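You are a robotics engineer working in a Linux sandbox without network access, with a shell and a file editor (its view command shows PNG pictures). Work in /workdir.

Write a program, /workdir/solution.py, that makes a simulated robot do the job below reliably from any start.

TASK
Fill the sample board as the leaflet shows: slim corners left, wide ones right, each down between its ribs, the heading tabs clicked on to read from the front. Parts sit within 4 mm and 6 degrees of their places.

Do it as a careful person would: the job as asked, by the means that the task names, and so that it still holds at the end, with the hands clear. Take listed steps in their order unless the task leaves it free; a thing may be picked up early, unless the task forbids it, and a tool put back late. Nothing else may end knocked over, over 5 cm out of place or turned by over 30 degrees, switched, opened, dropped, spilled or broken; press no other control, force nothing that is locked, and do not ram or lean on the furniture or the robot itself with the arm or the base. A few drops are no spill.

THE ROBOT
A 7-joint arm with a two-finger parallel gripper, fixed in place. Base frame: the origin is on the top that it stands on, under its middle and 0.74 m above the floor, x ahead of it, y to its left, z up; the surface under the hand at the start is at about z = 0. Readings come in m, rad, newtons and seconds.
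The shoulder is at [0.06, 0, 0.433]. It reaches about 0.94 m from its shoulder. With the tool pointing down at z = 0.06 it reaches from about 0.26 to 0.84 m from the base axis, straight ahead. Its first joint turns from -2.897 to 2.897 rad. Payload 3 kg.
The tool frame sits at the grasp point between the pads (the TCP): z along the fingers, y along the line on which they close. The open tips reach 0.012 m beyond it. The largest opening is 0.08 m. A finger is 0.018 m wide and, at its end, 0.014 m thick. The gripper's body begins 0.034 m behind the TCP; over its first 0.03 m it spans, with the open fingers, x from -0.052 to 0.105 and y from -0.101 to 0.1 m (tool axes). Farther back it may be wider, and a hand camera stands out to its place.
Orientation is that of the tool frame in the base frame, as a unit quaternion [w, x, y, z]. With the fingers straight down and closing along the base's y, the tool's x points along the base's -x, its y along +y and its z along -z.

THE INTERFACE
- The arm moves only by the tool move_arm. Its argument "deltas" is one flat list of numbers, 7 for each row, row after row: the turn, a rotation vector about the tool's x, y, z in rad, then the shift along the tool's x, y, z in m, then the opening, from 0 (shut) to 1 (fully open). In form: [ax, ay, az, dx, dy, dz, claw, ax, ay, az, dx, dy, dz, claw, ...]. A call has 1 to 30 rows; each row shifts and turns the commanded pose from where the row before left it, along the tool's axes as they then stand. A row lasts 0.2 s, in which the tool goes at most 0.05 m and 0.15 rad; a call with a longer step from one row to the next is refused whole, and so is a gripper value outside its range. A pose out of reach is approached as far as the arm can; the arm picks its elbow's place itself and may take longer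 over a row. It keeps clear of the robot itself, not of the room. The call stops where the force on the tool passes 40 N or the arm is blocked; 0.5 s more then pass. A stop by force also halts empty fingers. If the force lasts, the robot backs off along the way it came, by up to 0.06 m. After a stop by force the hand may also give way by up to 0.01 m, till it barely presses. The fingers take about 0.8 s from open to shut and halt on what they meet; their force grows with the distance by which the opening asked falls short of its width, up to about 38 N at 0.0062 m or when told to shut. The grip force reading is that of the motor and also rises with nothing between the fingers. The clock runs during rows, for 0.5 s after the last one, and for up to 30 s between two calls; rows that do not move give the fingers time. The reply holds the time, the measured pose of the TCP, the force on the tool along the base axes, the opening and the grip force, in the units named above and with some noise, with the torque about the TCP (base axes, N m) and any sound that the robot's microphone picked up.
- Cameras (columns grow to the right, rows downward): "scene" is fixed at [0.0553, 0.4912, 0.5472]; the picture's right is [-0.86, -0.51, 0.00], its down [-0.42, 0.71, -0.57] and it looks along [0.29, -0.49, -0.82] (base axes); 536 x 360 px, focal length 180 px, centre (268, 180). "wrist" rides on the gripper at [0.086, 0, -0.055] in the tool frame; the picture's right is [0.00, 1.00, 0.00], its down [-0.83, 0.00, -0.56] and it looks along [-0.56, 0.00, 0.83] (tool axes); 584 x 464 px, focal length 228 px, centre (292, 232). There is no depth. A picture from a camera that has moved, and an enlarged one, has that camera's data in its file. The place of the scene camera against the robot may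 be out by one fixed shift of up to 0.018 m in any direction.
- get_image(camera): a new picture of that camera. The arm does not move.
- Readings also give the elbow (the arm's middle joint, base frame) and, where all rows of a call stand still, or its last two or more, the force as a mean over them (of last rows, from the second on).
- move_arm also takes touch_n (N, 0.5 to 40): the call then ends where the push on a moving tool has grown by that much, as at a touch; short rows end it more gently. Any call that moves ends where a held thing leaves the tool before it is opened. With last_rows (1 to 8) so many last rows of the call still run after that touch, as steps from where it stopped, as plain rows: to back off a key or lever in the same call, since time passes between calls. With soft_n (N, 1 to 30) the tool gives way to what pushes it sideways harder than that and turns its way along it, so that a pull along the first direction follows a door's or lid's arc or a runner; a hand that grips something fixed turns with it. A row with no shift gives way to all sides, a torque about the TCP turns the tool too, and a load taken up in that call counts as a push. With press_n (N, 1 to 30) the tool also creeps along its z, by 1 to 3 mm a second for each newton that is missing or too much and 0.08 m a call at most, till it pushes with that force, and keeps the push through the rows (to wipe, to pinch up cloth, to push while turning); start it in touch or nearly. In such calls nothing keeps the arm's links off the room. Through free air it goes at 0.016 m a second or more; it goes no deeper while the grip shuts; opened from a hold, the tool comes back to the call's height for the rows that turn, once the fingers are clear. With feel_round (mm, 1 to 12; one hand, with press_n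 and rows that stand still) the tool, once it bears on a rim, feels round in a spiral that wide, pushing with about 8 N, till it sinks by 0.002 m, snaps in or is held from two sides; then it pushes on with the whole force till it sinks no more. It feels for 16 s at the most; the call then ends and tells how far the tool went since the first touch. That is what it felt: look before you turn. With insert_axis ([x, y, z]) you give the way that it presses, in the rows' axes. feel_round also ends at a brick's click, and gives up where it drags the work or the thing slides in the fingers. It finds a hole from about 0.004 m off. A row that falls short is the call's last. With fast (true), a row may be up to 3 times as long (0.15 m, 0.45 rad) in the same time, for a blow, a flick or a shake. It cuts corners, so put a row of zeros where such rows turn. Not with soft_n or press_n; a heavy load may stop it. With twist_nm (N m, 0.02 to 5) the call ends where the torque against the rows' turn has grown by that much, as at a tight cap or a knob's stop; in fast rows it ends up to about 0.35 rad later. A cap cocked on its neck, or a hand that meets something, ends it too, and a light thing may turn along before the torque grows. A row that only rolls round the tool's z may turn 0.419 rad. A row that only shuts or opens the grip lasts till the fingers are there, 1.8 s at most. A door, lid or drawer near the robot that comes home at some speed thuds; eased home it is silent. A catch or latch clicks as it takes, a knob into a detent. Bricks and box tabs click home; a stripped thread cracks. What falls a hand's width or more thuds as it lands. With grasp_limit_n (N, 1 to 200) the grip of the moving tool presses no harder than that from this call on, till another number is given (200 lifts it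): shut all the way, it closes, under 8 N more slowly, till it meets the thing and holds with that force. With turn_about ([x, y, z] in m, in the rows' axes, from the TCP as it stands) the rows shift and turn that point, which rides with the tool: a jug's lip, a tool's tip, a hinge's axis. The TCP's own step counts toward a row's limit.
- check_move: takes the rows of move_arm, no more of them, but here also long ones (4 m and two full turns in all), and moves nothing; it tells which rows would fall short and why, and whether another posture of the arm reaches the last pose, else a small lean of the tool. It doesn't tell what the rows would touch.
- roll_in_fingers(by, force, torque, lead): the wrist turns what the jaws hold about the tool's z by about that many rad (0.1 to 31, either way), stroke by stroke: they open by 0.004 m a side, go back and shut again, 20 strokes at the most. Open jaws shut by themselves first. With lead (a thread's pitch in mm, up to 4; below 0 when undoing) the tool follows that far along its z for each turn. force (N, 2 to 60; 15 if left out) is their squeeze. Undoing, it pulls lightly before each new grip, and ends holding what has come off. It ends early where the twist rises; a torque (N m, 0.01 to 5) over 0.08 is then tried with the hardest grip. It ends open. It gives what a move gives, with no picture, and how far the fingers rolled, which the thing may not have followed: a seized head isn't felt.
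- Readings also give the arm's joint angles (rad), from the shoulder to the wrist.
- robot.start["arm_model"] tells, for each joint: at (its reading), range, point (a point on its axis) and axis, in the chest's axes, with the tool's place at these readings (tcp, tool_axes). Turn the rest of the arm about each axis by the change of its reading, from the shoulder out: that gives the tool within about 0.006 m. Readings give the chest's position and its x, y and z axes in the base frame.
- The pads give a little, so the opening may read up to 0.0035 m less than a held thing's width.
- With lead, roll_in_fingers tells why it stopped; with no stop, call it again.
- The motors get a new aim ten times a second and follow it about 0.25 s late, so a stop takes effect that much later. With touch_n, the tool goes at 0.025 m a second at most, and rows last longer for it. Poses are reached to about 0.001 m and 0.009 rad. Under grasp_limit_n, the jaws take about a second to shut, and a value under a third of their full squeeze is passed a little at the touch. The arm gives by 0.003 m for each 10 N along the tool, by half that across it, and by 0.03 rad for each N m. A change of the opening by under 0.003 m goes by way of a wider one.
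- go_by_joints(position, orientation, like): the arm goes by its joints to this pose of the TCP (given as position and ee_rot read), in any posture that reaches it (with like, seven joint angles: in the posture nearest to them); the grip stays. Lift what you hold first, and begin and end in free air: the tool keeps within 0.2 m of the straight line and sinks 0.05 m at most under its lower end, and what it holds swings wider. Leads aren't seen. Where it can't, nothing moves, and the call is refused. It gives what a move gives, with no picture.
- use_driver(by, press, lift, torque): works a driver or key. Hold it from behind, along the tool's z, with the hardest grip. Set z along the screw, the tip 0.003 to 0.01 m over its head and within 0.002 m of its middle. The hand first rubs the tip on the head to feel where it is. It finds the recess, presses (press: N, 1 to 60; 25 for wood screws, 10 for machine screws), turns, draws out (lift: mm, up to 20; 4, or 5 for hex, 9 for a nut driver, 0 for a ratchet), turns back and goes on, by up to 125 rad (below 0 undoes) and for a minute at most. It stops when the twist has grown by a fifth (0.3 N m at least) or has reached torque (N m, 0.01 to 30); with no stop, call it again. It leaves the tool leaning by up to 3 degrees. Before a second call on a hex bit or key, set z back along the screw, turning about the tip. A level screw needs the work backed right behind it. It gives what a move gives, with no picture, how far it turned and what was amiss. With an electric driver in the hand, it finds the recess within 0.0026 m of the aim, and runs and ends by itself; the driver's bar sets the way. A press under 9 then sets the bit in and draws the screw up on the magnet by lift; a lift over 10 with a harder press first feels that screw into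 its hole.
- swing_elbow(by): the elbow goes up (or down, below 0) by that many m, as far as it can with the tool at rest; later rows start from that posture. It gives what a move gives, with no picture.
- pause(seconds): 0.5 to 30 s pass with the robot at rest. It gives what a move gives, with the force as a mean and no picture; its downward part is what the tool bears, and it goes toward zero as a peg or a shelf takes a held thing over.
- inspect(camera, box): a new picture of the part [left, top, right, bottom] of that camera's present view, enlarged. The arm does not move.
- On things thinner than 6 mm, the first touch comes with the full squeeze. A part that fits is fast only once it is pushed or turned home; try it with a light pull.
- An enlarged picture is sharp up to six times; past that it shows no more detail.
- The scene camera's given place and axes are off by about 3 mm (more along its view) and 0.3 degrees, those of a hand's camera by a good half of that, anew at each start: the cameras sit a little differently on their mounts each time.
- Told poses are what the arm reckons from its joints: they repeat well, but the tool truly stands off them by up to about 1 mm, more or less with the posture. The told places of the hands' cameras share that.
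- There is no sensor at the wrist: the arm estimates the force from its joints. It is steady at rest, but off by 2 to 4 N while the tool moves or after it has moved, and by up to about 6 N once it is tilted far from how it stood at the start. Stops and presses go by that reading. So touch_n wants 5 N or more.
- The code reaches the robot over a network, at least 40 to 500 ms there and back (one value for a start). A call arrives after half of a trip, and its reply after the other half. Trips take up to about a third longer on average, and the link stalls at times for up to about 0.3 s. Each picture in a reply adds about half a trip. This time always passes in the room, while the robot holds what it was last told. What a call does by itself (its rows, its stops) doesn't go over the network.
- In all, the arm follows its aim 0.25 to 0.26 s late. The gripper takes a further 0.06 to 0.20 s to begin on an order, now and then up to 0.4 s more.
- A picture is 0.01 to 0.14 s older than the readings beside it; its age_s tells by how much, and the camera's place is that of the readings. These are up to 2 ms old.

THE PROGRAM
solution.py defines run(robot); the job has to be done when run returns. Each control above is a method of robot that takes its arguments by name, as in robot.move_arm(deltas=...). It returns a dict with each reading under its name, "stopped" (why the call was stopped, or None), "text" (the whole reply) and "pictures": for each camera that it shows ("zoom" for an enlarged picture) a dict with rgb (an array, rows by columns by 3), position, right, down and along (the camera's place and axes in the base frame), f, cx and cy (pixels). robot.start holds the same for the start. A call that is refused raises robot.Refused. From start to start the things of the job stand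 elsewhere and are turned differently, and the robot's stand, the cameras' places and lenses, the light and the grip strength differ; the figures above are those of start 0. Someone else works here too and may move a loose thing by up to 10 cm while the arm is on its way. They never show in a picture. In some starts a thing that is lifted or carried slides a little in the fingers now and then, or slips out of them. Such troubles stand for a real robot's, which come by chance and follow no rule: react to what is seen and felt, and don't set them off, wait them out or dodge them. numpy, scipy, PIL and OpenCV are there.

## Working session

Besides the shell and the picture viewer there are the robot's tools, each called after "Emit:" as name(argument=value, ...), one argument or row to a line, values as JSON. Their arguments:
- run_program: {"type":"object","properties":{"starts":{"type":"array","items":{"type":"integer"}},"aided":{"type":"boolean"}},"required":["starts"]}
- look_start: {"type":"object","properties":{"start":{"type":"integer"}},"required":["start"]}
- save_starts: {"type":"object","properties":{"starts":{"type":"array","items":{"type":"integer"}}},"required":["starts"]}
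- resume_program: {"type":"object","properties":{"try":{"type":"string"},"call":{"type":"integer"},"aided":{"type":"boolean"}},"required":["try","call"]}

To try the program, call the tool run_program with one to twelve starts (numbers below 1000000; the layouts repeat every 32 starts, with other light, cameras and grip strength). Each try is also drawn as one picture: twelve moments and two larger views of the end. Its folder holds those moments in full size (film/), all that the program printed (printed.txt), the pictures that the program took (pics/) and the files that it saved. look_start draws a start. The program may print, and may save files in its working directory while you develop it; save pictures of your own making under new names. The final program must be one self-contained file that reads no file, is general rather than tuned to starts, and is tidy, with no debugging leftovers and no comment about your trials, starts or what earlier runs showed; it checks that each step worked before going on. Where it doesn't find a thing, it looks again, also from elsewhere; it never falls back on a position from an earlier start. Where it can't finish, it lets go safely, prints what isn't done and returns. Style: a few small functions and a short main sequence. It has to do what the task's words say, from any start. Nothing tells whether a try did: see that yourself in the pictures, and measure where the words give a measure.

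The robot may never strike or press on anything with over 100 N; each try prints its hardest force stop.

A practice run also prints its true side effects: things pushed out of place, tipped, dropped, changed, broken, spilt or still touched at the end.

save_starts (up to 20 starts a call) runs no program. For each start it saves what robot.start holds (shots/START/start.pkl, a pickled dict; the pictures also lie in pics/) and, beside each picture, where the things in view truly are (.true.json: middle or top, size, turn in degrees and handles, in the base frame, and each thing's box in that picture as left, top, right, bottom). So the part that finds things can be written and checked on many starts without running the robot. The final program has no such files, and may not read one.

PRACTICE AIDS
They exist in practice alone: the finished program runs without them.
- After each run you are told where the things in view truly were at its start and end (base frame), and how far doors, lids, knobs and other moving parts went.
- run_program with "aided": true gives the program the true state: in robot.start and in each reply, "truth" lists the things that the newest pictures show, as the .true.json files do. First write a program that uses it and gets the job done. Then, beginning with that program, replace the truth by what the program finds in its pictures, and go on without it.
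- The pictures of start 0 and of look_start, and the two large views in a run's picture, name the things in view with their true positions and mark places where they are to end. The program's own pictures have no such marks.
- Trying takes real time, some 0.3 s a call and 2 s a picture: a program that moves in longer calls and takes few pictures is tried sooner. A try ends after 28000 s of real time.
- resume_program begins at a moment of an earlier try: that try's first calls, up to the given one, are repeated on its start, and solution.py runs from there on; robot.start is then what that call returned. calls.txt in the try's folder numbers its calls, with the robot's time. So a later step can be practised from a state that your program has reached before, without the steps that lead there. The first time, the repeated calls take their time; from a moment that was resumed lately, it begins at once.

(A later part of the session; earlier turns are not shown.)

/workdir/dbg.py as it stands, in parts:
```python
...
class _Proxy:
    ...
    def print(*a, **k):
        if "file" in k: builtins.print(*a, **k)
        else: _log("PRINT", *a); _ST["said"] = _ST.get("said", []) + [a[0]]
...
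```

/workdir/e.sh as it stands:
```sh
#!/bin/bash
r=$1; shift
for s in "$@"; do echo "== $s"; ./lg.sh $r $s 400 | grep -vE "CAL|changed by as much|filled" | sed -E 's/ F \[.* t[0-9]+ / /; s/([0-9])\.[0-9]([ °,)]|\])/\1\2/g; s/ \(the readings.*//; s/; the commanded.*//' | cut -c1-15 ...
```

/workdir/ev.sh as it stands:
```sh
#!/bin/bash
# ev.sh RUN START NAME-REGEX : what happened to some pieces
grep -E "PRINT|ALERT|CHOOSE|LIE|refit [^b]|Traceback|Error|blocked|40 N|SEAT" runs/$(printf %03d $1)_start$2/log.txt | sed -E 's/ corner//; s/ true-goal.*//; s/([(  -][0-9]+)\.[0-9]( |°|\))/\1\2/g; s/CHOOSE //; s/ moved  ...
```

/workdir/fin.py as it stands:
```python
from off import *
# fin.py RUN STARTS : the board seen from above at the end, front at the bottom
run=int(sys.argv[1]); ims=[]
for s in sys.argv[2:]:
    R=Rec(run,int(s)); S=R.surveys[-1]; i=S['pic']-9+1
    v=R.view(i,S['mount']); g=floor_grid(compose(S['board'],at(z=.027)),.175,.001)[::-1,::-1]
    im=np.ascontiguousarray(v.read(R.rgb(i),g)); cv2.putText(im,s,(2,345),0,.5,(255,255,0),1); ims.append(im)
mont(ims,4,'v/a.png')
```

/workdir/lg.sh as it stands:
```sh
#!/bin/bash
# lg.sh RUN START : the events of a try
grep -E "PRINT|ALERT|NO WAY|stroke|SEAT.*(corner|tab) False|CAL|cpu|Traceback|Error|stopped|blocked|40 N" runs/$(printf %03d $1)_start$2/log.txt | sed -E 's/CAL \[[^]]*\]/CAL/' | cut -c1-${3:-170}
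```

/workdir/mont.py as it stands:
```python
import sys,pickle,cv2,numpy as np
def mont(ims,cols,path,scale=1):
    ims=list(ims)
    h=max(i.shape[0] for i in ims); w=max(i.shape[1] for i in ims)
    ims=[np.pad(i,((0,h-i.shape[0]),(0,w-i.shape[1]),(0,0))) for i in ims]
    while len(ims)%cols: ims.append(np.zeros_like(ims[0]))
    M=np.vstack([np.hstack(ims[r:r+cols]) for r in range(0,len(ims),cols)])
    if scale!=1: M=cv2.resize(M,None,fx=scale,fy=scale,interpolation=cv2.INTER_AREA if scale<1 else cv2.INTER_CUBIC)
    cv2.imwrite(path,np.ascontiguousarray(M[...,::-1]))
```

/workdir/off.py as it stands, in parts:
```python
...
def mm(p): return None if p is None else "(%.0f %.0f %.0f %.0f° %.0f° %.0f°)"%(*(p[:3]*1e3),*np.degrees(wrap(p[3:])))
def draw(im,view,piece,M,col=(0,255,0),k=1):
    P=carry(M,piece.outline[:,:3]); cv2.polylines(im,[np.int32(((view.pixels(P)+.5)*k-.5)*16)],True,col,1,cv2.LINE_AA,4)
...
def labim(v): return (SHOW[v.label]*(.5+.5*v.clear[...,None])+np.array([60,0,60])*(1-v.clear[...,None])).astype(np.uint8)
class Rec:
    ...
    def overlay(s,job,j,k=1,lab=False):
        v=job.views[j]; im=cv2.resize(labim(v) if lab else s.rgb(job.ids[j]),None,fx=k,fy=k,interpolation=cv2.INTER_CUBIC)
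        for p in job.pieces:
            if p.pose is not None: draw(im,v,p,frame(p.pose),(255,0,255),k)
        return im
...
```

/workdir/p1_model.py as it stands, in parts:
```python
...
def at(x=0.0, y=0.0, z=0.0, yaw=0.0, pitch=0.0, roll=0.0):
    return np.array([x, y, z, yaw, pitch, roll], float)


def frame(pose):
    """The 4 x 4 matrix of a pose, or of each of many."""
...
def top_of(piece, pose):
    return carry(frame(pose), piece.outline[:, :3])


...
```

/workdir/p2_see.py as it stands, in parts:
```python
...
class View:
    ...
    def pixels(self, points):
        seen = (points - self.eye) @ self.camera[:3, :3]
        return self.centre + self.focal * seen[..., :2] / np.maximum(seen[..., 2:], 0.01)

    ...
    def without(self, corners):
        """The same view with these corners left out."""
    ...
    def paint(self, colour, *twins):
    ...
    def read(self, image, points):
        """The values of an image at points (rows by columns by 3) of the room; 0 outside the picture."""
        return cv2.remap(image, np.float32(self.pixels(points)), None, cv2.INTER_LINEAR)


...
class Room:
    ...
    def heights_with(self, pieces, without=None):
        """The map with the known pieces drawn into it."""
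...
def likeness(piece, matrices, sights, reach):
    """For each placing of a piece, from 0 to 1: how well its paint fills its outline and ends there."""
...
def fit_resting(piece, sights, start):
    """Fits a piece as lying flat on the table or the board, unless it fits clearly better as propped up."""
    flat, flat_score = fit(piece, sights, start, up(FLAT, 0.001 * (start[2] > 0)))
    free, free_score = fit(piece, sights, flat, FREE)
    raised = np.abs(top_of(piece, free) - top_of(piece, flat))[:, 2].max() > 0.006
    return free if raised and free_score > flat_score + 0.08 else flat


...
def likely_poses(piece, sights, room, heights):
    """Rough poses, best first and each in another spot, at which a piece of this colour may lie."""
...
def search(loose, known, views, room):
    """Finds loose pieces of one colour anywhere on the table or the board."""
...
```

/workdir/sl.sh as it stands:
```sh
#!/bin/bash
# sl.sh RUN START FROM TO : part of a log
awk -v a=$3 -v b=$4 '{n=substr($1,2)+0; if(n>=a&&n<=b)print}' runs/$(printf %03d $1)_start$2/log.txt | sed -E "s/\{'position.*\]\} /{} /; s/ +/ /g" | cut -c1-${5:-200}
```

View /workdir/v/a.png

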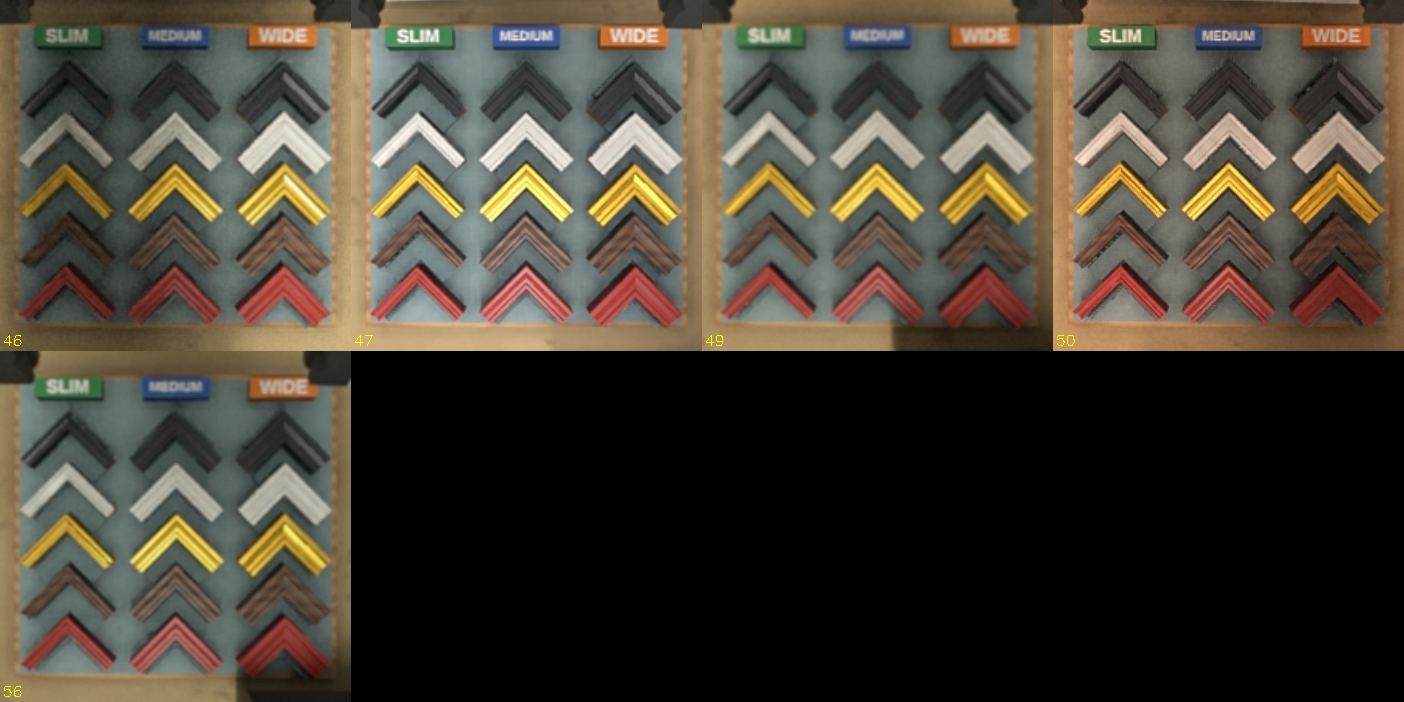

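Emit:
run_program(
  starts=[57,59,60,62,63],
  aided=true,
)

```text
start 57: the program ran to its end; ended at 755 s after 540 calls; force stops 0; side effects: none; picture: runs/032_start57/film.png
truly, at the start (base frame, m): sample board middle [0.356, 0.133, 0.011], turned -93.0 degrees; slim black corner sample middle [0.297, -0.158, 0.009], turned -89.0 degrees; slim white corner sample middle [0.371, 0.389, 0.009], turned -90.0 degrees; slim gold corner sample middle [0.306, -0.277, 0.009], turned -103.0 degrees; slim brown corner sample middle [0.265, 0.509, 0.009], turned -77.0 degrees; slim red corner sample middle [0.443, 0.383, 0.009], turned -87.0 degrees; medium black corner sample middle [0.192, -0.199, 0.009], turned -85.0 degrees; medium white corner sample middle [0.278, 0.388, 0.009], turned -104.0 degrees; medium gold corner sample middle [0.441, 0.507, 0.009], turned -90.0 degrees; medium brown corner sample middle [0.441, -0.116, 0.009], turned -89.0 degrees; medium red corner sample middle [0.371, -0.113, 0.009], turned -94.0 degrees; wide black corner sample middle [0.449, -0.253, 0.009], turned -84.0 degrees; wide white corner sample middle [0.369, 0.508, 0.009], turned -92.0 degrees; wide gold corner sample middle [0.509, -0.117, 0.009], turned -87.0 degrees; wide brown corner sample middle [0.52, 0.519, 0.009], turned -93.0 degrees; wide red corner sample middle [0.509, 0.384, 0.009], turned -89.0 degrees
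truly, at the end (base frame, m): sample board middle [0.356, 0.132, 0.011], turned -93.0 degrees; slim black corner sample middle [0.449, 0.235, 0.023], turned -93.0 degrees; slim white corner sample middle [0.398, 0.237, 0.023], turned -94.0 degrees; slim gold corner sample middle [0.348, 0.241, 0.023], turned -93.0 degrees; slim brown corner sample middle [0.297, 0.243, 0.023], turned -93.0 degrees; slim red corner sample middle [0.246, 0.246, 0.023], turned -93.0 degrees; medium black corner sample middle [0.44, 0.127, 0.023], turned -93.0 degrees; medium white corner sample middle [0.39, 0.13, 0.023], turned -93.0 degrees; medium gold corner sample middle [0.339, 0.133, 0.023], turned -93.0 degrees; medium brown corner sample middle [0.288, 0.136, 0.023], turned -93.0 degrees; medium red corner sample middle [0.238, 0.139, 0.023], turned -93.0 degrees; wide black corner sample middle [0.433, 0.019, 0.023], turned -94.0 degrees; wide white corner sample middle [0.381, 0.022, 0.023], turned -94.0 degrees; wide gold corner sample middle [0.331, 0.025, 0.023], turned -93.0 degrees; wide brown corner sample middle [0.28, 0.029, 0.023], turned -94.0 degrees; wide red corner sample middle [0.229, 0.031, 0.023], turned -94.0 degrees
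1 prints; last: The board is filled.

start 59: the program ran to its end; ended at 768 s after 579 calls; force stops 0; side effects: none; picture: runs/032_start59/film.png
truly, at the start (base frame, m): sample board middle [0.27, 0.283, 0.011], turned -90.0 degrees; slim black corner sample middle [0.201, 0.024, 0.009], turned -99.0 degrees; slim white corner sample middle [0.278, 0.525, 0.009], turned -101.0 degrees; slim gold corner sample middle [0.317, -0.11, 0.009], turned -90.0 degrees; slim brown corner sample middle [0.193, 0.668, 0.009], turned -95.0 degrees; slim red corner sample middle [0.38, 0.525, 0.009], turned -82.0 degrees; medium black corner sample middle [0.234, -0.121, 0.009], turned -103.0 degrees; medium white corner sample middle [0.193, 0.521, 0.009], turned -89.0 degrees; medium gold corner sample middle [0.391, 0.657, 0.009], turned -90.0 degrees; medium brown corner sample middle [0.391, 0.034, 0.009], turned -89.0 degrees; medium red corner sample middle [0.321, 0.028, 0.009], turned -92.0 degrees; wide black corner sample middle [0.398, -0.11, 0.009], turned -83.0 degrees; wide white corner sample middle [0.319, 0.658, 0.009], turned -92.0 degrees; wide gold corner sample middle [0.459, 0.033, 0.009], turned -87.0 degrees; wide brown corner sample middle [0.467, 0.674, 0.009], turned -102.0 degrees; wide red corner sample middle [0.459, 0.534, 0.009], turned -89.0 degrees
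truly, at the end (base frame, m): sample board middle [0.27, 0.283, 0.011], turned -90.0 degrees; slim black corner sample middle [0.358, 0.39, 0.023], turned -90.0 degrees; slim white corner sample middle [0.307, 0.39, 0.023], turned -91.0 degrees; slim gold corner sample middle [0.256, 0.391, 0.023], turned -91.0 degrees; slim brown corner sample middle [0.205, 0.391, 0.023], turned -90.0 degrees; slim red corner sample middle [0.154, 0.391, 0.023], turned -90.0 degrees; medium black corner sample middle [0.354, 0.282, 0.023], turned -91.0 degrees; medium white corner sample middle [0.304, 0.282, 0.023], turned -90.0 degrees; medium gold corner sample middle [0.253, 0.284, 0.023], turned -90.0 degrees; medium brown corner sample middle [0.202, 0.283, 0.023], turned -90.0 degrees; medium red corner sample middle [0.151, 0.284, 0.023], turned -90.0 degrees; wide black corner sample middle [0.353, 0.174, 0.023], turned -90.0 degrees; wide white corner sample middle [0.301, 0.174, 0.023], turned -91.0 degrees; wide gold corner sample middle [0.251, 0.175, 0.023], turned -91.0 degrees; wide brown corner sample middle [0.2, 0.175, 0.023], turned -90.0 degrees; wide red corner sample middle [0.148, 0.176, 0.023], turned -90.0 degrees
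1 prints; last: The board is filled.

start 60: the program ran to its end; ended at 874 s after 599 calls; force stops 0; side effects: none; picture: runs/032_start60/film.png
truly, at the start (base frame, m): sample board middle [0.354, -0.066, 0.011], turned -95.0 degrees; slim white corner sample middle [0.372, 0.186, 0.009], turned -92.0 degrees; slim brown corner sample middle [0.222, 0.313, 0.009], turned -118.0 degrees; slim red corner sample middle [0.442, 0.183, 0.009], turned -87.0 degrees; medium white corner sample middle [0.282, 0.178, 0.009], turned -89.0 degrees; medium gold corner sample middle [0.441, 0.307, 0.009], turned -90.0 degrees; medium brown corner sample middle [0.441, -0.316, 0.009], turned -89.0 degrees; wide white corner sample middle [0.369, 0.308, 0.009], turned -92.0 degrees; wide gold corner sample middle [0.509, -0.317, 0.009], turned -87.0 degrees; wide brown corner sample middle [0.524, 0.344, 0.009], turned -107.0 degrees; wide red corner sample middle [0.509, 0.184, 0.009], turned -89.0 degrees; blue heading tab middle [0.631, 0.224, 0.007], turned -98.0 degrees; orange heading tab middle [0.619, -0.369, 0.007], turned -61.0 degrees
truly, at the end (base frame, m): sample board middle [0.354, -0.066, 0.011], turned -95.0 degrees; slim black corner sample middle [0.448, 0.035, 0.023], turned -94.0 degrees; slim white corner sample middle [0.398, 0.039, 0.023], turned -94.0 degrees; slim gold corner sample middle [0.347, 0.043, 0.023], turned -94.0 degrees; slim brown corner sample middle [0.296, 0.048, 0.023], turned -95.0 degrees; slim red corner sample middle [0.246, 0.052, 0.023], turned -94.0 degrees; medium black corner sample middle [0.438, -0.073, 0.023], turned -95.0 degrees; medium white corner sample middle [0.388, -0.069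, 0.023], turned -94.0 degrees; medium gold corner sample middle [0.336, -0.065, 0.023], turned -95.0 degrees; medium brown corner sample middle [0.286, -0.06, 0.023], turned -94.0 degrees; medium red corner sample middle [0.236, -0.056, 0.023], turned -95.0 degrees; wide black corner sample middle [0.428, -0.181, 0.023], turned -95.0 degrees; wide white corner sample middle [0.377, -0.176, 0.023], turned -95.0 degrees; wide gold corner sample middle [0.326, -0.171, 0.023], turned -95.0 degrees; wide brown corner sample middle [0.276, -0.167, 0.023], turned -95.0 degrees; wide red corner sample middle [0.225, -0.163, 0.023], turned -94.0 degrees
2 prints; last: The board is filled.

start 62: the program ran to its end; ended at 1177 s after 764 calls; force stops 1, the hardest at 40 N; side effects: none; picture: runs/032_start62/film.png
truly, at the start (base frame, m): sample board middle [0.288, 0.238, 0.011], turned -92.0 degrees; slim black corner sample middle [0.209, -0.017, 0.009], turned -119.0 degrees; slim white corner sample middle [0.352, 0.49, 0.009], turned -83.0 degrees; slim gold corner sample middle [0.361, -0.17, 0.009], turned -103.0 degrees; slim brown corner sample middle [0.27, 0.629, 0.009], turned -64.0 degrees; slim red corner sample middle [0.429, 0.475, 0.009], turned -91.0 degrees; medium black corner sample middle [0.245, -0.167, 0.009], turned -50.0 degrees; medium white corner sample middle [0.262, 0.478, 0.009], turned -102.0 degrees; medium gold corner sample middle [0.441, 0.607, 0.009], turned -90.0 degrees; medium brown corner sample middle [0.441, -0.016, 0.009], turned -89.0 degrees; medium red corner sample middle [0.371, -0.013, 0.009], turned -94.0 degrees; wide black corner sample middle [0.439, -0.137, 0.009], turned -90.0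 degrees; wide white corner sample middle [0.369, 0.608, 0.009], turned -92.0 degrees; wide gold corner sample middle [0.521, -0.054, 0.009], turned -93.0 degrees; wide brown corner sample middle [0.524, 0.619, 0.009], turned -95.0 degrees; wide red corner sample middle [0.521, 0.491, 0.009], turned -90.0 degrees
truly, at the end (base frame, m): sample board middle [0.288, 0.235, 0.011], turned -93.0 degrees; slim black corner sample middle [0.379, 0.338, 0.023], turned -92.0 degrees; slim white corner sample middle [0.328, 0.341, 0.023], turned -93.0 degrees; slim gold corner sample middle [0.278, 0.344, 0.023], turned -92.0 degrees; slim brown corner sample middle [0.227, 0.346, 0.023], turned -93.0 degrees; slim red corner sample middle [0.175, 0.348, 0.023], turned -93.0 degrees; medium black corner sample middle [0.373, 0.231, 0.023], turned -93.0 degrees; medium white corner sample middle [0.322, 0.233, 0.023], turned -93.0 degrees; medium gold corner sample middle [0.271, 0.235, 0.023], turned -92.0 degrees; medium brown corner sample middle [0.221, 0.238, 0.023], turned -93.0 degrees; medium red corner sample middle [0.17, 0.24, 0.023], turned -92.0 degrees; wide black corner sample middle [0.366, 0.124, 0.023], turned -93.0 degrees; wide white corner sample middle [0.315, 0.125, 0.023], turned -92.0 degrees; wide gold corner sample middle [0.265, 0.128, 0.023], turned -93.0 degrees; wide brown corner sample middle [0.214, 0.13, 0.023], turned -92.0 degrees; wide red corner sample middle [0.162, 0.133, 0.023], turned -92.0 degrees
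4 prints; last: The board is filled.

start 63: the program ran to its end; ended at 1090 s after 867 calls; force stops 0; side effects: none; picture: runs/032_start63/film.png
truly, at the start (base frame, m): sample board middle [0.369, 0.036, 0.011], turned -91.0 degrees; slim white corner sample middle [0.348, 0.286, 0.009], turned -77.0 degrees; slim brown corner sample middle [0.268, 0.43, 0.009], turned -98.0 degrees; slim red corner sample middle [0.443, 0.283, 0.009], turned -87.0 degrees; medium black corner sample middle [0.195, -0.345, 0.009], turned -84.0 degrees; medium white corner sample middle [0.216, 0.298, 0.009], turned -91.0 degrees; medium gold corner sample middle [0.451, 0.423, 0.009], turned -87.0 degrees; medium brown corner sample middle [0.441, -0.216, 0.009], turned -89.0 degrees; wide white corner sample middle [0.369, 0.408, 0.009], turned -92.0 degrees; wide gold corner sample middle [0.509, -0.217, 0.009], turned -87.0 degrees; wide brown corner sample middle [0.551, 0.439, 0.009], turned -82.0 degrees; wide red corner sample middle [0.509, 0.284, 0.009], turned -89.0 degrees; green heading tab middle [0.635, -0.26, 0.007], turned -96.0 degrees; blue heading tab middle [0.647, 0.335, 0.007], turned -115.0 degrees; sample board leaflet middle [0.644, 0.035, 0.133], turned -90.0 degrees
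truly, at the end (base frame, m): sample board middle [0.324, -0.005, 0.011], turned -87.0 degrees; slim black corner sample middle [0.405, 0.108, 0.023], turned -86.0 degrees; slim white corner sample middle [0.353, 0.105, 0.023], turned -87.0 degrees; slim gold corner sample middle [0.304, 0.103, 0.023], turned -87.0 degrees; slim brown corner sample middle [0.253, 0.1, 0.023], turned -87.0 degrees; slim red corner sample middle [0.202, 0.098, 0.023], turned -87.0 degrees; medium black corner sample middle [0.409, -0.001, 0.023], turned -87.0 degrees; medium white corner sample middle [0.358, -0.002, 0.023], turned -87.0 degrees; medium gold corner sample middle [0.307, -0.004, 0.023], turned -87.0 degrees; medium brown corner sample middle [0.257, -0.008, 0.023], turned -87.0 degrees; medium red corner sample middle [0.205, -0.01, 0.023], turned -87.0 degrees; wide black corner sample middle [0.412, -0.108, 0.023], turned -87.0 degrees; wide white corner sample middle [0.361, -0.111, 0.023], turned -87.0 degrees; wide gold corner sample middle [0.311, -0.114, 0.023], turned -87.0 degrees; wide brown corner sample middle [0.26, -0.116, 0.023], turned -87.0 degrees; wide red corner sample middle [0.209, -0.118, 0.023], turned -87.0 degrees
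3 prints; last: The board is filled.
```

```bash
cd /workdir; ./e.sh 32 57 59 60 62 63; grep -E "CAL" runs/032_start63/log.txt | sed -E 's/CAL \[[^]]*\]/CAL/'; python fin.py 32 57 59 60 62 63
```

```text
== 57
[540] cpu 57.500336375 MB 387
== 59
[289] CHOOSE stroke wide red corner at (215 175 19 134°) (199 175 50 -0° 32° 0°) (164 175 45 -0° 32° 0°) 0.0
[579] cpu 57.372714572999996 MB 383
== 60
[233]   move_arm 3  [283, 195, 60] w0 stopped in row 3: the held thing left the tool 
[233] PRINT Trying again: stopped in row 3: the held thing left the tool.
[599] cpu 69.47809257600001 MB 398
== 62
[307] CHOOSE stroke wide red corner at (229 130 19 133°) (214 130 50 -1° 32° 0°) (180 132 45 -1° 32° 0°) 0.0
[318]   move_arm 20 {'press_n': 8} [204, 131, 51] w0 stopped in row 8: the force on the tool passed its limit at 40 N
[437] PRINT Trying again: the wide black corner is not where it was.
[490] PRINT Trying again: the wide black corner is not where it was.
[597]   go_by_joints 0  [389, 476, 58] w0 the held thing left the tool stopped: the held thing left the tool
[597] PRINT Trying again: the held thing left the tool.
[764] cpu 78.24975562200001 MB 415
== 63
[175]   go_by_joints 0  [400, 79, 60] w0 the held thing left the tool stopped: the held thing left the tool
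[175] PRINT Trying again: the held thing left the tool.
[360]   go_by_joints 0  [424, 39, 59] w0 the held thing left the tool stopped: the held thing left the tool
[360] PRINT Trying again: the held thing left the tool.
[525] CHOOSE slim tab up at (634 -259 0 -95°) NO WAY
[525] CHOOSE medium tab up at (648 336 0 -114°) NO WAY
[867] cpu 108.33502391799999 MB 448
[25] CAL (367.7 35.5 0.0 -0.9°) 0.098
[201] CAL (367.9 35.8 0.0 -0.7°) 0.104
[391] CAL (323.3 -5.1 0.0 2.9°) 0.144
[575] CAL (323.2 -4.9 0.0 3.0°) 0.105
[698] CAL (323.0 -5.1 0.0 3.2°) 0.157
[846] CAL (322.9 -4.7 0.0 2.9°) 0.132
```

View /workdir/v/a.png

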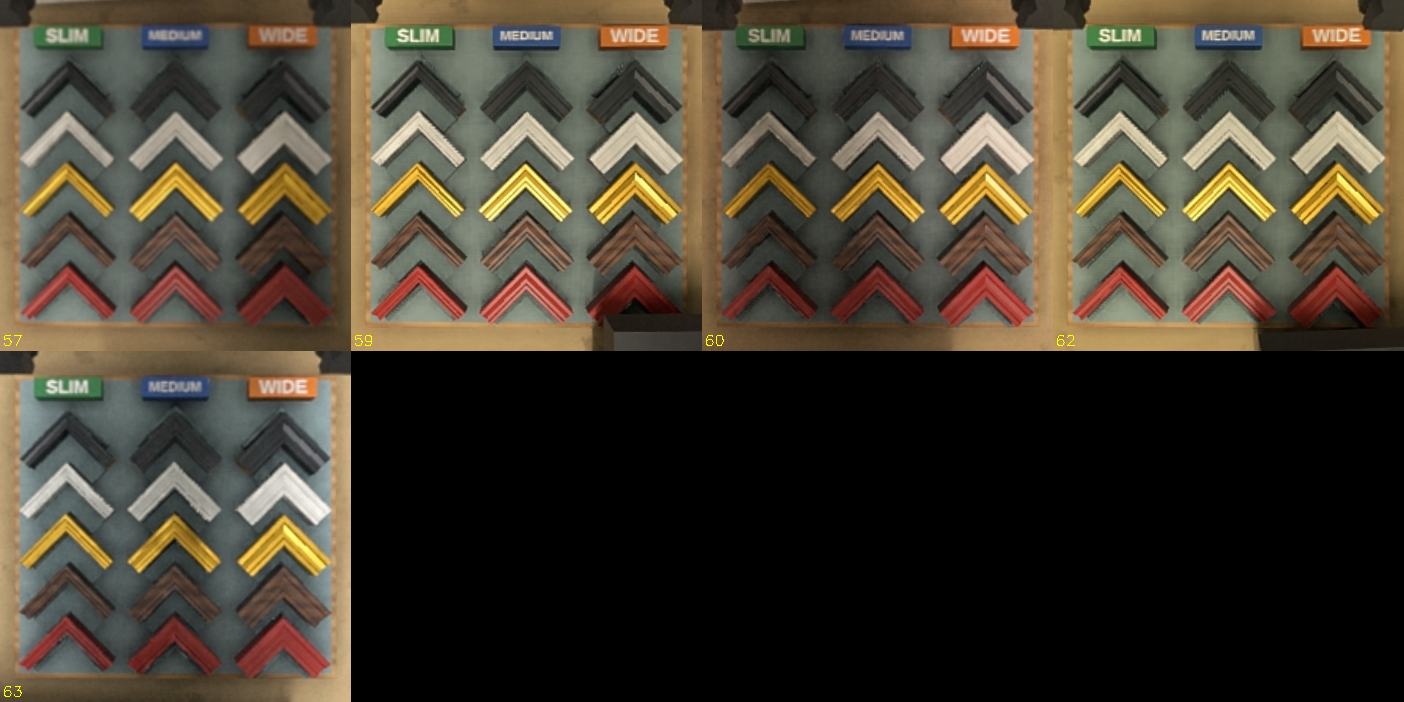

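```bash
cd /workdir && ./sl.sh 32 63 338 364 170 | sed -E 's/stopped in row [0-9]+: the force on the tool changed.*/TOUCH/; s/ q4.* t/ t/'; ./ev.sh 32 63 150 | awk '{n=substr($1,2)+0; if(n>=520)print}' | grep -v "^\S* refit.*score 0.[89]" | head -30; ./ev.sh 32 62 170 | grep -E "wide black|PRINT" | head -14
```

```text
[338] move_arm 8 {'touch_n': 8} [247.9, -88.1, 37.6] w65.1 F [-0.0, -3.0, -2.0] t436 TOUCH
[339] move_arm 4 {'press_n': 10} [247.7, -88.0, 34.5] w65.1 F [3.0, -1.0, 6.0] t438 
[339] SEAT wide red corner True (0.6 -0.5 0.4 -0.1°) False
[340] move_arm 1 [247.7, -88.0, 34.5] w74.1 F [1.0, -1.0, -2.0] t440 
[341] move_arm 2 [247.0, -88.4, 59.4] w74.1 F [2.0, -0.0, -2.0] t441 
[342] move_arm 1 [248.0, -87.4, 63.3] w74.1 F [-0.0, -1.0, -3.0] t441 
[343] refit wide red corner pic 56 score 0.96 moved (-1.0 -0.5 0.0 -0.3°) err (-2.0 -0.1 0.0 -0.0°) true-goal (1.0 -0.4 0.0 -0.3°)
[343] CHOOSE wide brown corner up at (581.5 442.2 0.0 143.0°) grasp (11.0 33.0 18.0 -0.0°) w 0.066 to goal
[344] go_by_joints 0 [291.2, -107.1, 63.5] w74.1 F [-0.0, -1.0, -3.0] t444 
[345] go_by_joints 0 [334.1, -127.7, 62.9] w74.1 F [1.0, -2.0, -2.0] t445 
[346] go_by_joints 0 [377.5, -147.9, 63.2] w74.1 F [1.0, 1.0, -2.0] t446 
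[347] move_arm 1 [377.4, -147.9, 63.2] w79.2 F [1.0, 1.0, -2.0] t447 
[348] go_by_joints 0 [409.7, -10.1, 61.8] w79.2 F [2.0, -2.0, -2.0] t448 
[349] go_by_joints 0 [448.8, 154.5, 60.8] w79.2 F [-0.0, -2.0, -1.0] t450 
[350] go_by_joints 0 [447.7, 385.6, 60.0] w79.2 F [-0.0, -2.0, -1.0] t452 
[351] go_by_joints 0 [500.9, 403.6, 60.0] w79.2 F [-0.0, -1.0, -0.0] t453 
[352] go_by_joints 0 [552.8, 422.2, 60.1] w79.2 F [1.0, -1.0, -2.0] t454 
[353] refit wide brown corner pic 57 score 0.92 moved (-0.5 1.5 0.0 0.3°) err (-0.8 0.4 0.0 0.2°) true-goal None
[354] move_arm 2 {'touch_n': 8} [552.5, 424.2, 17.8] w79.2 F [0.0, -2.0, -1.0] t457 
[355] move_arm 1 [552.5, 424.1, 17.5] w65.1 F [-0.0, -1.0, -1.0] t458 
[356] move_arm 3 [552.3, 423.6, 60.3] w64.7 F [-0.0, -2.0, -2.0] t460 
[357] go_by_joints 0 [500.1, 404.7, 60.4] w64.7 F [3.0, -2.0, -2.0] t461 
[358] go_by_joints 0 [447.7, 385.4, 60.5] w64.7 F [-0.0, -1.0, -0.0] t462 
[359] go_by_joints 0 [450.0, 168.9, 61.6] w64.7 F [4.0, 7.0, -1.0] t464 
[360] go_by_joints 0 [424.3, 39.4, 59.8] w0.0 F [0.0, -2.0, -0.0] the commanded p
[360] PRINT Trying again: the held thing left the tool.
[361] move_arm 2 [425.0, 40.2, 85.1] w0.0 F [0.0, -1.0, -2.0] t466 
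[362] move_arm 1 [425.0, 40.2, 85.1] w80.0 F [0.0, -1.0, -2.0] t467 
[363] go_by_joints 0 [419.9, 43.8, 148.8] w80.0 F [0.0, -2.0, -2.0] t469 
[364] go_by_joints 0 [415.6, 47.5, 213.0] w80.0 F [2.0, -0.0, -3.0] t471 
[521] SEAT wide black True (1 0.1 0 0.1°) False
[525] slim tab up at (634 -259 0.0 -95°) NO WAY
[525] medium tab up at (648 336.1 0 -114°) NO WAY
[525] wide tab up at (527 -325 0.0 -97°) grasp (0 0.0 15 90.0°) w 0.068 to goal
[543] SEAT wide tab True (1 0.1 -0 0.1°) True
[596] slim black up at (434 9.6 17 50.7°) grasp (4 33.0 19 -0° -14° 0°) w 0.066 to (425 250.0 0 138.0°)
[601] refit slim black pic 97 score 0.38 err (-3 -59 0.8 178° -175° 0°)
[601] slim black up at (426 3.9 17 47.8°) grasp (26 6.0 15 0.0°) w 0.012 to (425 250.0 0 138.0°)
[604] refit slim black pic 98 score 0.46 err (2 -53 0.8 177° -175° 0°)
[604] slim black up at (431 9.9 17 46.7°) grasp (26 6.0 15 0.0°) w 0.012 to (425 250.0 0 138.0°)
[607] refit slim black pic 99 score 0.50 err (3 -54 0.8 180° -175° 0°)
[618] refit slim black pic 100 score 0.56 err (53 4.9 0 179.9° -180° 0°)
[618] slim black up at (424 251.0 0 138.9°) grasp (33 6.0 18 -90°) w 0.066 to goal
[623] refit slim black pic 101 score 0.72 err (54 3.4 0 179.9° -180° 0°)
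[623] LIE slim black over
[626] slim black over at (425 249.5 0 138.9°) grasp (33 6.0 18 -90°) w 0.066 to (425 200.0 0 93.0°)
[630] refit slim black pic 102 score 0.71 err (54 3.7 0 179.6° -180° 0°)
[630] LIE slim black over
[640] refit slim black pic 103 score 0.71 err (41 -37 0.0 -178° -180° 0°)
[640] LIE slim black over
[643] slim black over at (425 200.0 0 94.4°) grasp (60 6.0 18 0.0° 46° 0°) w 0.012 to (425 200.0 0 94.4°)
[648] LIE slim black over
[665] topple slim black at (381 271.3 0 -175°) (378 311.1 52 94.4°) (383 241.4 52 94.4°)
[719] slim black up at (419 267.7 0 -173°) grasp (33 6.0 18 -90°) w 0.066 to goal
[726] refit slim black pic 115 score 0.72 err (-0 0.3 0 0.2°)
[735] SEAT slim black True (3 1.1 1 -0°) False
[738] refit slim black pic 117 score 0.78 err (-0 0.9 0 -0°)
[738] slim tab up at (635 -258 0.0 -96°) grasp (23 -0 17.1 -14° 17° -0°) w 0.02 to (500 -250 0.0 -86°)
[759] slim tab up at (499 -250 0.0 -85°) grasp (0 0.0 15 90.0°) w 0.068 to goal
[775] SEAT slim tab True (1 -0 0.8 -0°) True
[431] wide black up at (471 -138 0.0 134°) grasp (33 11.0 18 -90°) w 0.066 to goal
[437] refit wide black pic 59 score 0.00 err (-73 50.6 0 8.6°)
[437] PRINT Trying again: the wide black is not where it was.
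[480] wide black up at (-99 348.6 0 90.0°) grasp (33 11.0 18 -90°) w 0.066 to goal
[490] refit wide black pic 70 score 0.18 err (-638 532.7 0 -5°)
[490] PRINT Trying again: the wide black is not where it was.
[538] wide black up at (531 -205 0.0 113°) grasp (11 33.0 18 -180°) w 0.066 to goal
[546] refit wide black pic 81 score 0.83 err (1 -1 0.0 -0°)
[557] SEAT wide black True (-0 -0 0.2 -0°) False
[560] refit wide black pic 83 score 0.83 err (2 0.7 0 1.3°)
[597] PRINT Trying again: the held thing left the tool.
[764] PRINT The board is filled.
```

```bash
cd /workdir && cat > t41.py <<'E'
import glob,re,sys
# every carry: widths along it and how it ended
n=0
for f in sorted(glob.glob('runs/0*_start*/log.txt')):
    if int(f[5:8])<19: continue
    L=open(f).read().split('\n'); cur=None; prev=80
    for l in L:
        m=re.match(r'\[(\d+)\]\s+(move_arm|go_by_joints) (\d+).*\[([-\d., ]+)\] w([\d.]+) F \[([-\d., ]+)\]',l)
        if m:
            w=float(m[5]); 
            if cur is None and m[2]=='move_arm' and m[3]=='1' and 5<w<prev-5 and float(m[4].split(',')[2])<45: cur=dict(n=m[1],w=[w],k='g',F=[])
            elif cur:
                if w>cur['w'][0]+3 or w<1 or 'left the tool' in l:
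                    if 'left the tool' in l: cur['w'].append(w); cur['end']='LEFT'
                    n+=1; W=cur['w']
                    if cur.get('end') or max(W)-min(W)>.25 or cur.get('bad'): print(f[5:16],cur['n'],' '.join('%.1f'%x for x in W[:9]),cur.get('end',''),cur.get('held','')[:90], 'F',max(cur['F'] or [0]))
                    cur=None
                else:
                    cur['w'].append(w)
                    if m[2]=='go_by_joints': cur['F'].append(round(sum(float(x)**2 for x in m[6].split(',')[:2])**.5))
            prev=w
        elif cur and ' held ' in l and 'score' in l:
            e=re.search(r'score ([\d.]+) moved \(([-\d.]+).* err (\([^)]*\)|None)',l); cur['held']=f'sc {e[1]} mv {e[2]} err {e[3]}'
            v=[float(x) for x in re.findall(r'[-\d.]+',e[3])]
            if float(e[1])<.5 or abs(float(e[2]))>3 or len(v)>4 and abs(v[4])>3: cur['bad']=1
print(n)
E
python t41.py | cut -c1-170
```

```text
019_start13 110 65.5 0.0 LEFT  F 0
019_start13 167 65.5 65.5 65.5 65.5 65.5 65.5 65.5 65.5 65.5  sc 0.45 mv 0.5 err (1.0 1.4 0.8 0.3° -1° -0°) F 4
019_start13 184 65.5 65.5 65.5 65.5 65.5 65.5 65.5  sc 0.46 mv -1.0 err (0.5 0.7 1.0 0.0°) F 2
019_start13 624 19.6 19.2 19.2 19.2 19.2 19.2 19.2 19.2 19.2   F 4
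019_start19 408 65.3 65.3 65.3 64.9 64.9 64.9 64.9 64.9  sc 0.99 mv -0.5 err (0.5 0.3 0.6 0.1°) F 1
019_start21 233 65.1 65.1 65.1 55.1 0.0 LEFT  F 3
019_start21 292 65.3 65.3 65.3 65.3 65.3 65.3 65.3 65.3 65.3  sc 0.71 mv -2.5 err (-0.6 1.2 3.3 -0.1° -5° -0°) F 2
019_start21 679 67.6 67.6 67.6 0.0 LEFT  F 2
019_start21 828 67.6 67.6 67.6 67.6 67.6 67.6 67.6 67.6 67.6  sc 0.97 mv 3.3 err None F 4
020_start12 331 65.4 0.0 LEFT  F 0
020_start12 389 65.4 65.4 65.4 65.4 65.4 65.4 65.4 65.4 65.4  sc 0.64 mv -0.2 err (56.6 4.5 -0.2 -179.3° -180° -0°) F 4
020_start12 502 65.4 65.4 65.4 65.4 65.4 65.4 65.4 65.4 65.4  sc 0.92 mv -3.3 err (2.3 -0.1 0.2 0.5°) F 4
020_start12 575 65.4 65.4 65.4 65.4 65.4 65.4 65.4 65.4 65.4  sc 0.90 mv -3.5 err (2.0 -0.6 0.8 -0.2°) F 5
020_start12 705 65.4 65.4 65.4 65.4 65.4 65.4 65.4 65.4 65.4  sc 0.91 mv -3.8 err (2.4 -1.1 0.9 0.0°) F 4
020_start12 780 65.4 65.4 65.4 65.4 65.4 65.4 65.4 65.4 65.4  sc 0.90 mv -3.8 err (2.4 0.0 1.1 0.5°) F 4
020_start12 854 65.4 65.4 65.4 65.4 65.4 65.4 65.4 65.4 65.4  sc 0.91 mv -3.3 err (1.9 -0.1 -0.1 -0.2° -1° 0°) F 5
020_start12 927 65.4 65.4 65.4 65.4 65.4 65.4 65.4 65.4 65.4  sc 0.89 mv -3.5 err (2.3 -0.7 0.9 0.9°) F 3
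020_start12 1003 65.4 65.4 65.4 65.4 65.4 65.4 65.4 65.4 65.4  sc 0.89 mv -4.0 err (2.7 -1.5 0.8 -0.3°) F 4
020_start12 1077 65.4 65.4 65.4 65.4 65.4 65.4 65.4 65.4 65.4  sc 0.92 mv -4.2 err (2.4 -1.3 2.2 -0.5°) F 4
020_start12 1151 65.4 65.4 65.4 65.4 65.4 65.4 65.4 65.4 65.4  sc 0.92 mv -4.0 err (2.1 -0.9 1.1 -0.1°) F 3
020_start14 494 11.3 12.4 0.0 LEFT  F 0
021_start10 204 65.5 65.5 65.5 65.5 65.5 65.5 65.5 65.5 65.5  sc 0.76 mv -1.8 err (-1.9 -2.1 2.7 0.3° -4° 0°) F 3
021_start10 662 67.8 57.8 0.0 LEFT  F 0
021_start22 288 65.3 65.3 65.3 65.3 65.3 65.3 65.3 65.3 65.3  sc 0.42 mv -7.5 err (4.2 2.1 9.1 -1.1° -17° -0°) F 1
021_start22 487 65.4 65.4 65.4 65.4 65.4 65.4 65.4 65.4 65.4  sc 0.15 mv -1.2 err (0.4 0.8 1.2 0.4°) F 3
021_start22 556 65.4 65.4 65.4 65.4 65.4 65.4 65.4 65.4  sc 0.42 mv 0.5 err (0.9 -0.0 0.5 -0.4°) F 2
021_start26 304 65.1 65.1 0.0 LEFT  F 0
021_start26 470 19.5 19.5 19.5 19.1 19.1 19.1 19.1 19.1 19.1   F 2
021_start5/ 174 65.2 0.0 LEFT  F 0
021_start5/ 290 65.2 65.2 65.2 65.2 51.1 0.0 LEFT  F 3
021_start5/ 406 65.0 65.0 65.0 65.0 65.0 65.0 65.0 65.0 65.0  sc 0.63 mv -3.0 err (-2.6 -2.5 2.9 -0.3° -8° -0°) F 3
028_start1/ 118 65.3 65.3 65.3 65.3 65.3 65.3 65.3 65.3  sc 0.35 mv -0.8 err (0.4 -0.2 0.4 -0.1°) F 1
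028_start1/ 226 65.3 65.3 65.3 65.3 65.3 65.3 65.3  sc 0.44 mv -1.0 err (-0.4 -0.1 0.6 -0.1°) F 1
028_start1/ 357 65.4 0.0 LEFT  F 0
028_start15 94 65.4 65.4 65.4 65.4 65.4 65.4 65.4 65.4 65.4  sc 0.76 mv -0.2 err (-2.2 -3.0 1.9 -0.5° -4° 0°) F 3
028_start15 131 65.4 65.4 65.4 65.4 65.4 65.4 65.4  sc 0.43 mv 0.2 err (0.1 -0.9 0.3 0.4°) F 3
028_start2/ 49 65.3 65.3 64.7 68.1 65.3 65.3 65.3 65.3 65.3 LEFT sc 0.00 mv 4.5 err (-4.3 -49.3 2.9 -80.2° -144° -0°) F 3
028_start22 212 65.3 65.3 65.3 65.3 65.3 65.3 65.3  sc 0.72 mv -2.3 err (-0.7 -0.9 2.0 -0.4° -4° -0°) F 1
028_start22 268 65.3 65.3 65.3 65.3 65.3 65.3 65.3 65.3  sc 0.36 mv -1.2 err (0.9 1.1 1.3 0.4°) F 4
028_start3/ 190 65.4 65.4 0.0 LEFT  F 0
028_start3/ 394 65.2 65.4 0.0 LEFT  F 0
028_start3/ 452 65.2 65.2 65.2 65.2 65.2 65.2 65.2  sc 0.48 mv 0.0 err (0.7 0.7 0.3 0.8°) F 3
029_start2/ 69 65.3 55.1 0.0 LEFT  F 0
029_start4/ 51 65.3 64.9 64.9   F 1
029_start4/ 364 65.3 65.3 65.3 65.3 65.3 65.3 65.3 65.3 65.3  sc 0.73 mv 1.8 err (0.2 -0.8 1.4 -0.7° -5° -0°) F 2
029_start4/ 767 67.7 67.7 67.7 67.7 67.7 67.7 67.7 67.7 67.7  sc 1.00 mv -3.8 err None F 2
029_start7/ 444 65.1 65.1 65.1 65.1 65.1 65.1 65.1 65.1 65.1  sc 0.68 mv -2.0 err (-0.0 -1.6 1.9 -0.6° -4° 0°) F 2
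029_start7/ 608 67.3 67.7 67.7 67.7 67.7 67.7 67.7 67.7 67.7  sc 0.97 mv 1.0 err None F 3
030_start32 193 65.5 65.5 65.5 65.5 65.5 65.5 65.5 65.5 65.5  sc 0.98 mv -2.3 err (-0.1 1.6 1.3 0.3° -4° -0°) F 4
030_start32 215 65.5 65.5 65.5 0.0 LEFT  F 1
030_start32 433 65.3 0.0 LEFT  F 0
030_start32 665 19.4 19.7 19.2 19.2 19.2 19.2 19.2 19.2 19.2   F 3
030_start40 87 65.1 65.1 65.1 65.1 65.1 65.1 65.1 65.1 65.1  sc 0.49 mv 0.2 err (-0.4 -0.7 2.0 -0.2° -4° -0°) F 4
030_start41 172 65.1 65.1 65.1 65.1 9.7 LEFT  F 1
030_start41 275 65.1 65.1 65.1 65.1 65.1 65.1 65.1 65.1 65.1  sc 0.65 mv -4.0 err (-2.8 -3.9 4.1 0.0° -5° -0°) F 2
030_start41 633 67.4 67.2 66.7 66.7 66.7 66.7 66.7 66.7 66.7  sc 0.80 mv -9.3 err None F 2
030_start41 706 67.4 67.4 67.4 67.4 67.4 67.4 67.4 67.4 67.4  sc 0.90 mv -5.0 err None F 2
030_start43 72 65.1 65.1 65.3 65.1 65.1 65.1 65.1 65.1 65.1  sc 0.26 mv -4.0 err (-3.5 -3.2 6.6 -0.7° -15° -0°) F 2
031_start46 208 65.3 65.3 58.9 0.0 LEFT  F 0
031_start46 268 65.3 65.3 65.3 65.3 65.3 65.3 65.3 65.3  sc 0.65 mv -3.5 err (-2.1 -2.6 3.3 -0.9° -6° -0°) F 3
031_start46 450 67.6 67.6 67.6 67.6 67.6 67.6 67.9  sc 0.92 mv -0.8 err (0.7 0.4 -0.1 0.2°) F 1
031_start46 514 67.6 67.6 67.6 67.6 67.6 67.6 67.6 67.6 67.6  sc 0.95 mv -3.8 err (-1.8 0.3 1.9 -0.5° -1° -0°) F 2
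031_start47 300 65.3 65.3 65.3 65.3 65.3 65.3 65.3 65.3 65.3  sc 0.98 mv -0.8 err (-1.2 0.3 2.6 -0.4° -4° 0°) F 2
032_start57 207 64.9 64.9 64.9 64.9 64.9 64.9  sc 0.93 mv -2.5 err (-1.8 -1.7 2.1 -0.6° -4° -0°) F 2
032_start57 244 64.9 64.9 65.3 64.6 64.9 64.9   F 2
032_start60 232 65.3 0.0 LEFT  F 0
032_start62 170 65.1 65.1 65.1 65.1 65.1 65.1 65.1 65.1 65.1  sc 0.98 mv 0.5 err (1.0 0.7 1.5 0.5° -4° -0°) F 2
032_start62 591 19.4 19.4 19.4 19.4 19.4 19.4 0.0 LEFT  F 2
032_start63 172 65.1 65.1 65.1 0.0 LEFT  F 2
032_start63 265 65.1 65.1 65.1 65.1 65.1 65.1 65.1 65.1 65.1  sc 0.72 mv -2.0 err (-2.8 -2.6 1.8 -0.5° -4° -0°) F 2
032_start63 355 65.1 64.7 64.7 64.7 64.7 0.0 LEFT  F 8
866
```

```bash
cd /workdir && cat > t42.py <<'E'
from off import *
R=Rec(32,62); print([(S['pic']) for S in R.surveys])
k=[i for i,S in enumerate(R.surveys) if 59<S['pic']<=70][0]
job=R.job(k); p=[p for p in job.pieces if p.name=='wide black corner'][0]; print(mm(p.pose),job.room.back,job.room.left,job.room.right,mm(job.room.axes))
true=at(.531,-.205,0,np.radians(113)); S=[(v,v.paint('black')) for v in job.views]
for q in (p.pose,true):
    print('all',likeness(p,frame(q)[None],S,.003),[round(likeness(p,frame(q)[None],[s],.003)[0],2) for s in S], [round(s[0].read(s[0].clear,top_of(p,q)[None]).mean(),1) for s in S])
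print(fit_resting(p,S,true))
ims=[]
for j in (5,6,8,9):
    im=R.overlay(job,j); draw(im,job.views[j],p,frame(true),(0,255,0)); ims.append(im)
mont(ims,2,'v/a.png')
E
python t42.py
```

```text
[10, 69, 80, 97, 115]
(-99 349 0 90° 0° 0°) 0.7500204492373248 0.7462191663973198 -0.2767201581575937 (0 0 0 -0° 0° 0°)
all [0.461788] [np.float64(0.0), np.float64(0.0), np.float64(0.0), np.float64(0.0), np.float64(0.0), np.float64(0.46), np.float64(0.0), np.float64(0.0), np.float64(0.0), np.float64(0.0)] [np.float32(0.0), np.float32(0.0), np.float32(0.0), np.float32(0.0), np.float32(0.0), np.float32(0.7), np.float32(0.0), np.float32(0.0), np.float32(0.0), np.float32(0.0)]
all [0.52209118] [np.float64(0.39), np.float64(0.52), np.float64(0.0), np.float64(0.0), np.float64(0.0), np.float64(0.0), np.float64(0.0), np.float64(0.0), np.float64(0.58), np.float64(0.34)] [np.float32(0.8), np.float32(1.0), np.float32(0.0), np.float32(0.0), np.float32(0.0), np.float32(0.0), np.float32(0.0), np.float32(0.0), np.float32(1.0), np.float32(0.5)]
[ 0.53525    -0.206       0.00025     2.00222205  0.0375     -0.14375   ]
```

View /workdir/v/a.png

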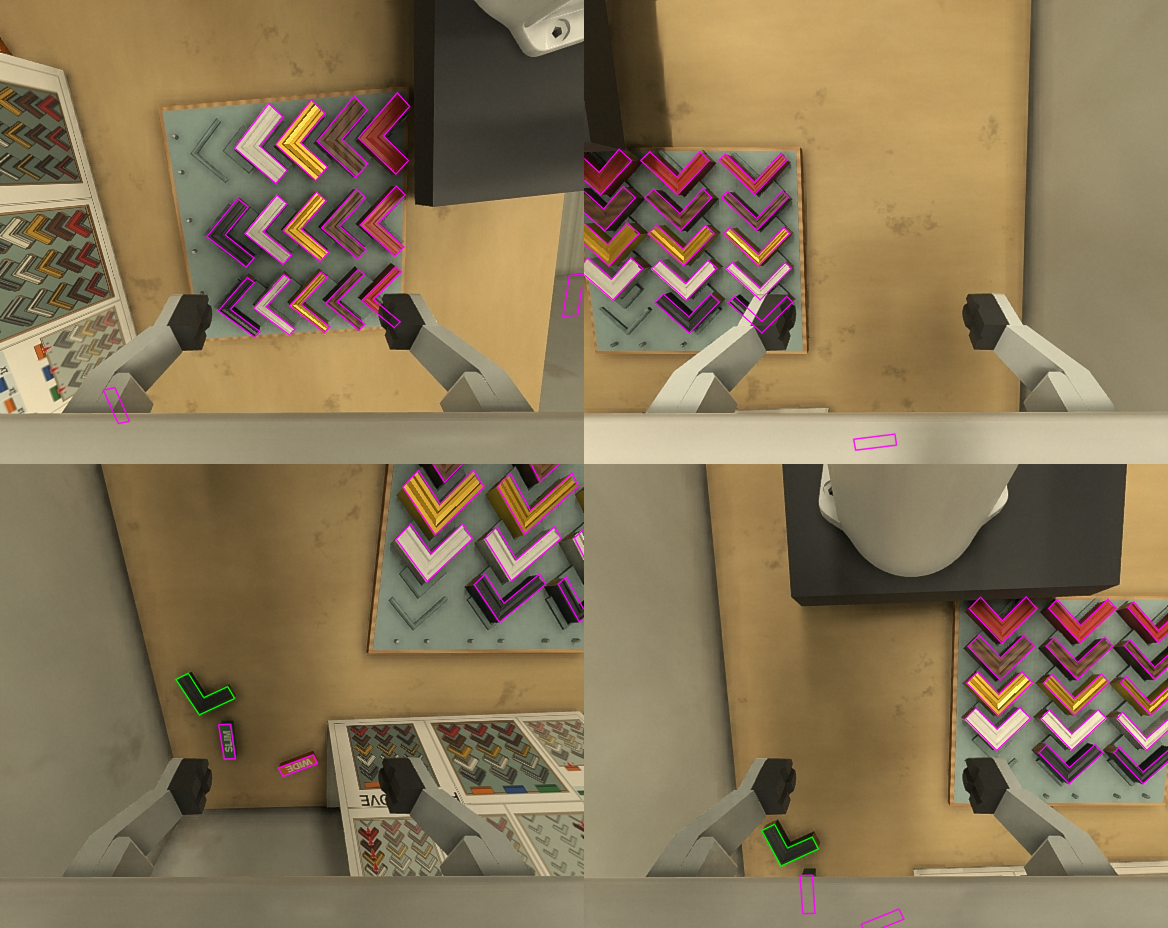

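```bash
cd /workdir && cat >> t42.py <<'E'
seated=[q for q in job.pieces if q.seated]
rest=[(v.without([q for q in seated if q.colour=='black']),pt) for v,pt in S]
for r in islice(likely_poses(p,rest,job.room,job.room.heights_with(seated)),7):
    f=fit_resting(p,S,r); print(mm(r),likeness(p,frame(r)[None],rest,.007).round(2),mm(f),likeness(p,frame(f)[None],rest,.003).round(2))
print(likeness(p,frame(true)[None],rest,.007))
ims=[]
for j in (1,8):
    v=job.views[j]; c=np.int32(v.pixels(true[:3])); s=np.s_[max(c[1]-70,0):c[1]+50,max(c[0]-80,0):c[0]+80]
    ims+=[cv2.resize(R.rgb(job.ids[j])[s],(320,240),interpolation=0),cv2.resize(labim(v)[s],(320,240),interpolation=0)]
mont(ims,4,'v/a.png')
E
python t42.py | tail -8
```

```text
(530 -206 0 115° 0° 0°) [0.73] (532 -204 0 114° 0° 0°) [0.53]
(-96 349 0 92° 0° 0°) [0.55] (-101 348 -2 91° -1° 15°) [0.54]
(-101 411 0 -177° 0° 0°) [0.49] (-100 413 -1 166° -11° -14°) [0.51]
(-100 379 0 92° 0° 0°) [0.39] (-97 385 2 83° -6° 26°) [0.56]
(464 -223 0 -51° 0° 0°) [0.37] (466 -220 -1 -59° -24° 1°) [0.37]
(502 -218 0 11° 0° 0°) [0.34] (503 -215 0 14° 0° 0°) [0.24]
(-137 378 0 -39° 0° 0°) [0.28] (-147 360 -2 -19° 0° 9°) [0.34]
[0.76524138]
```

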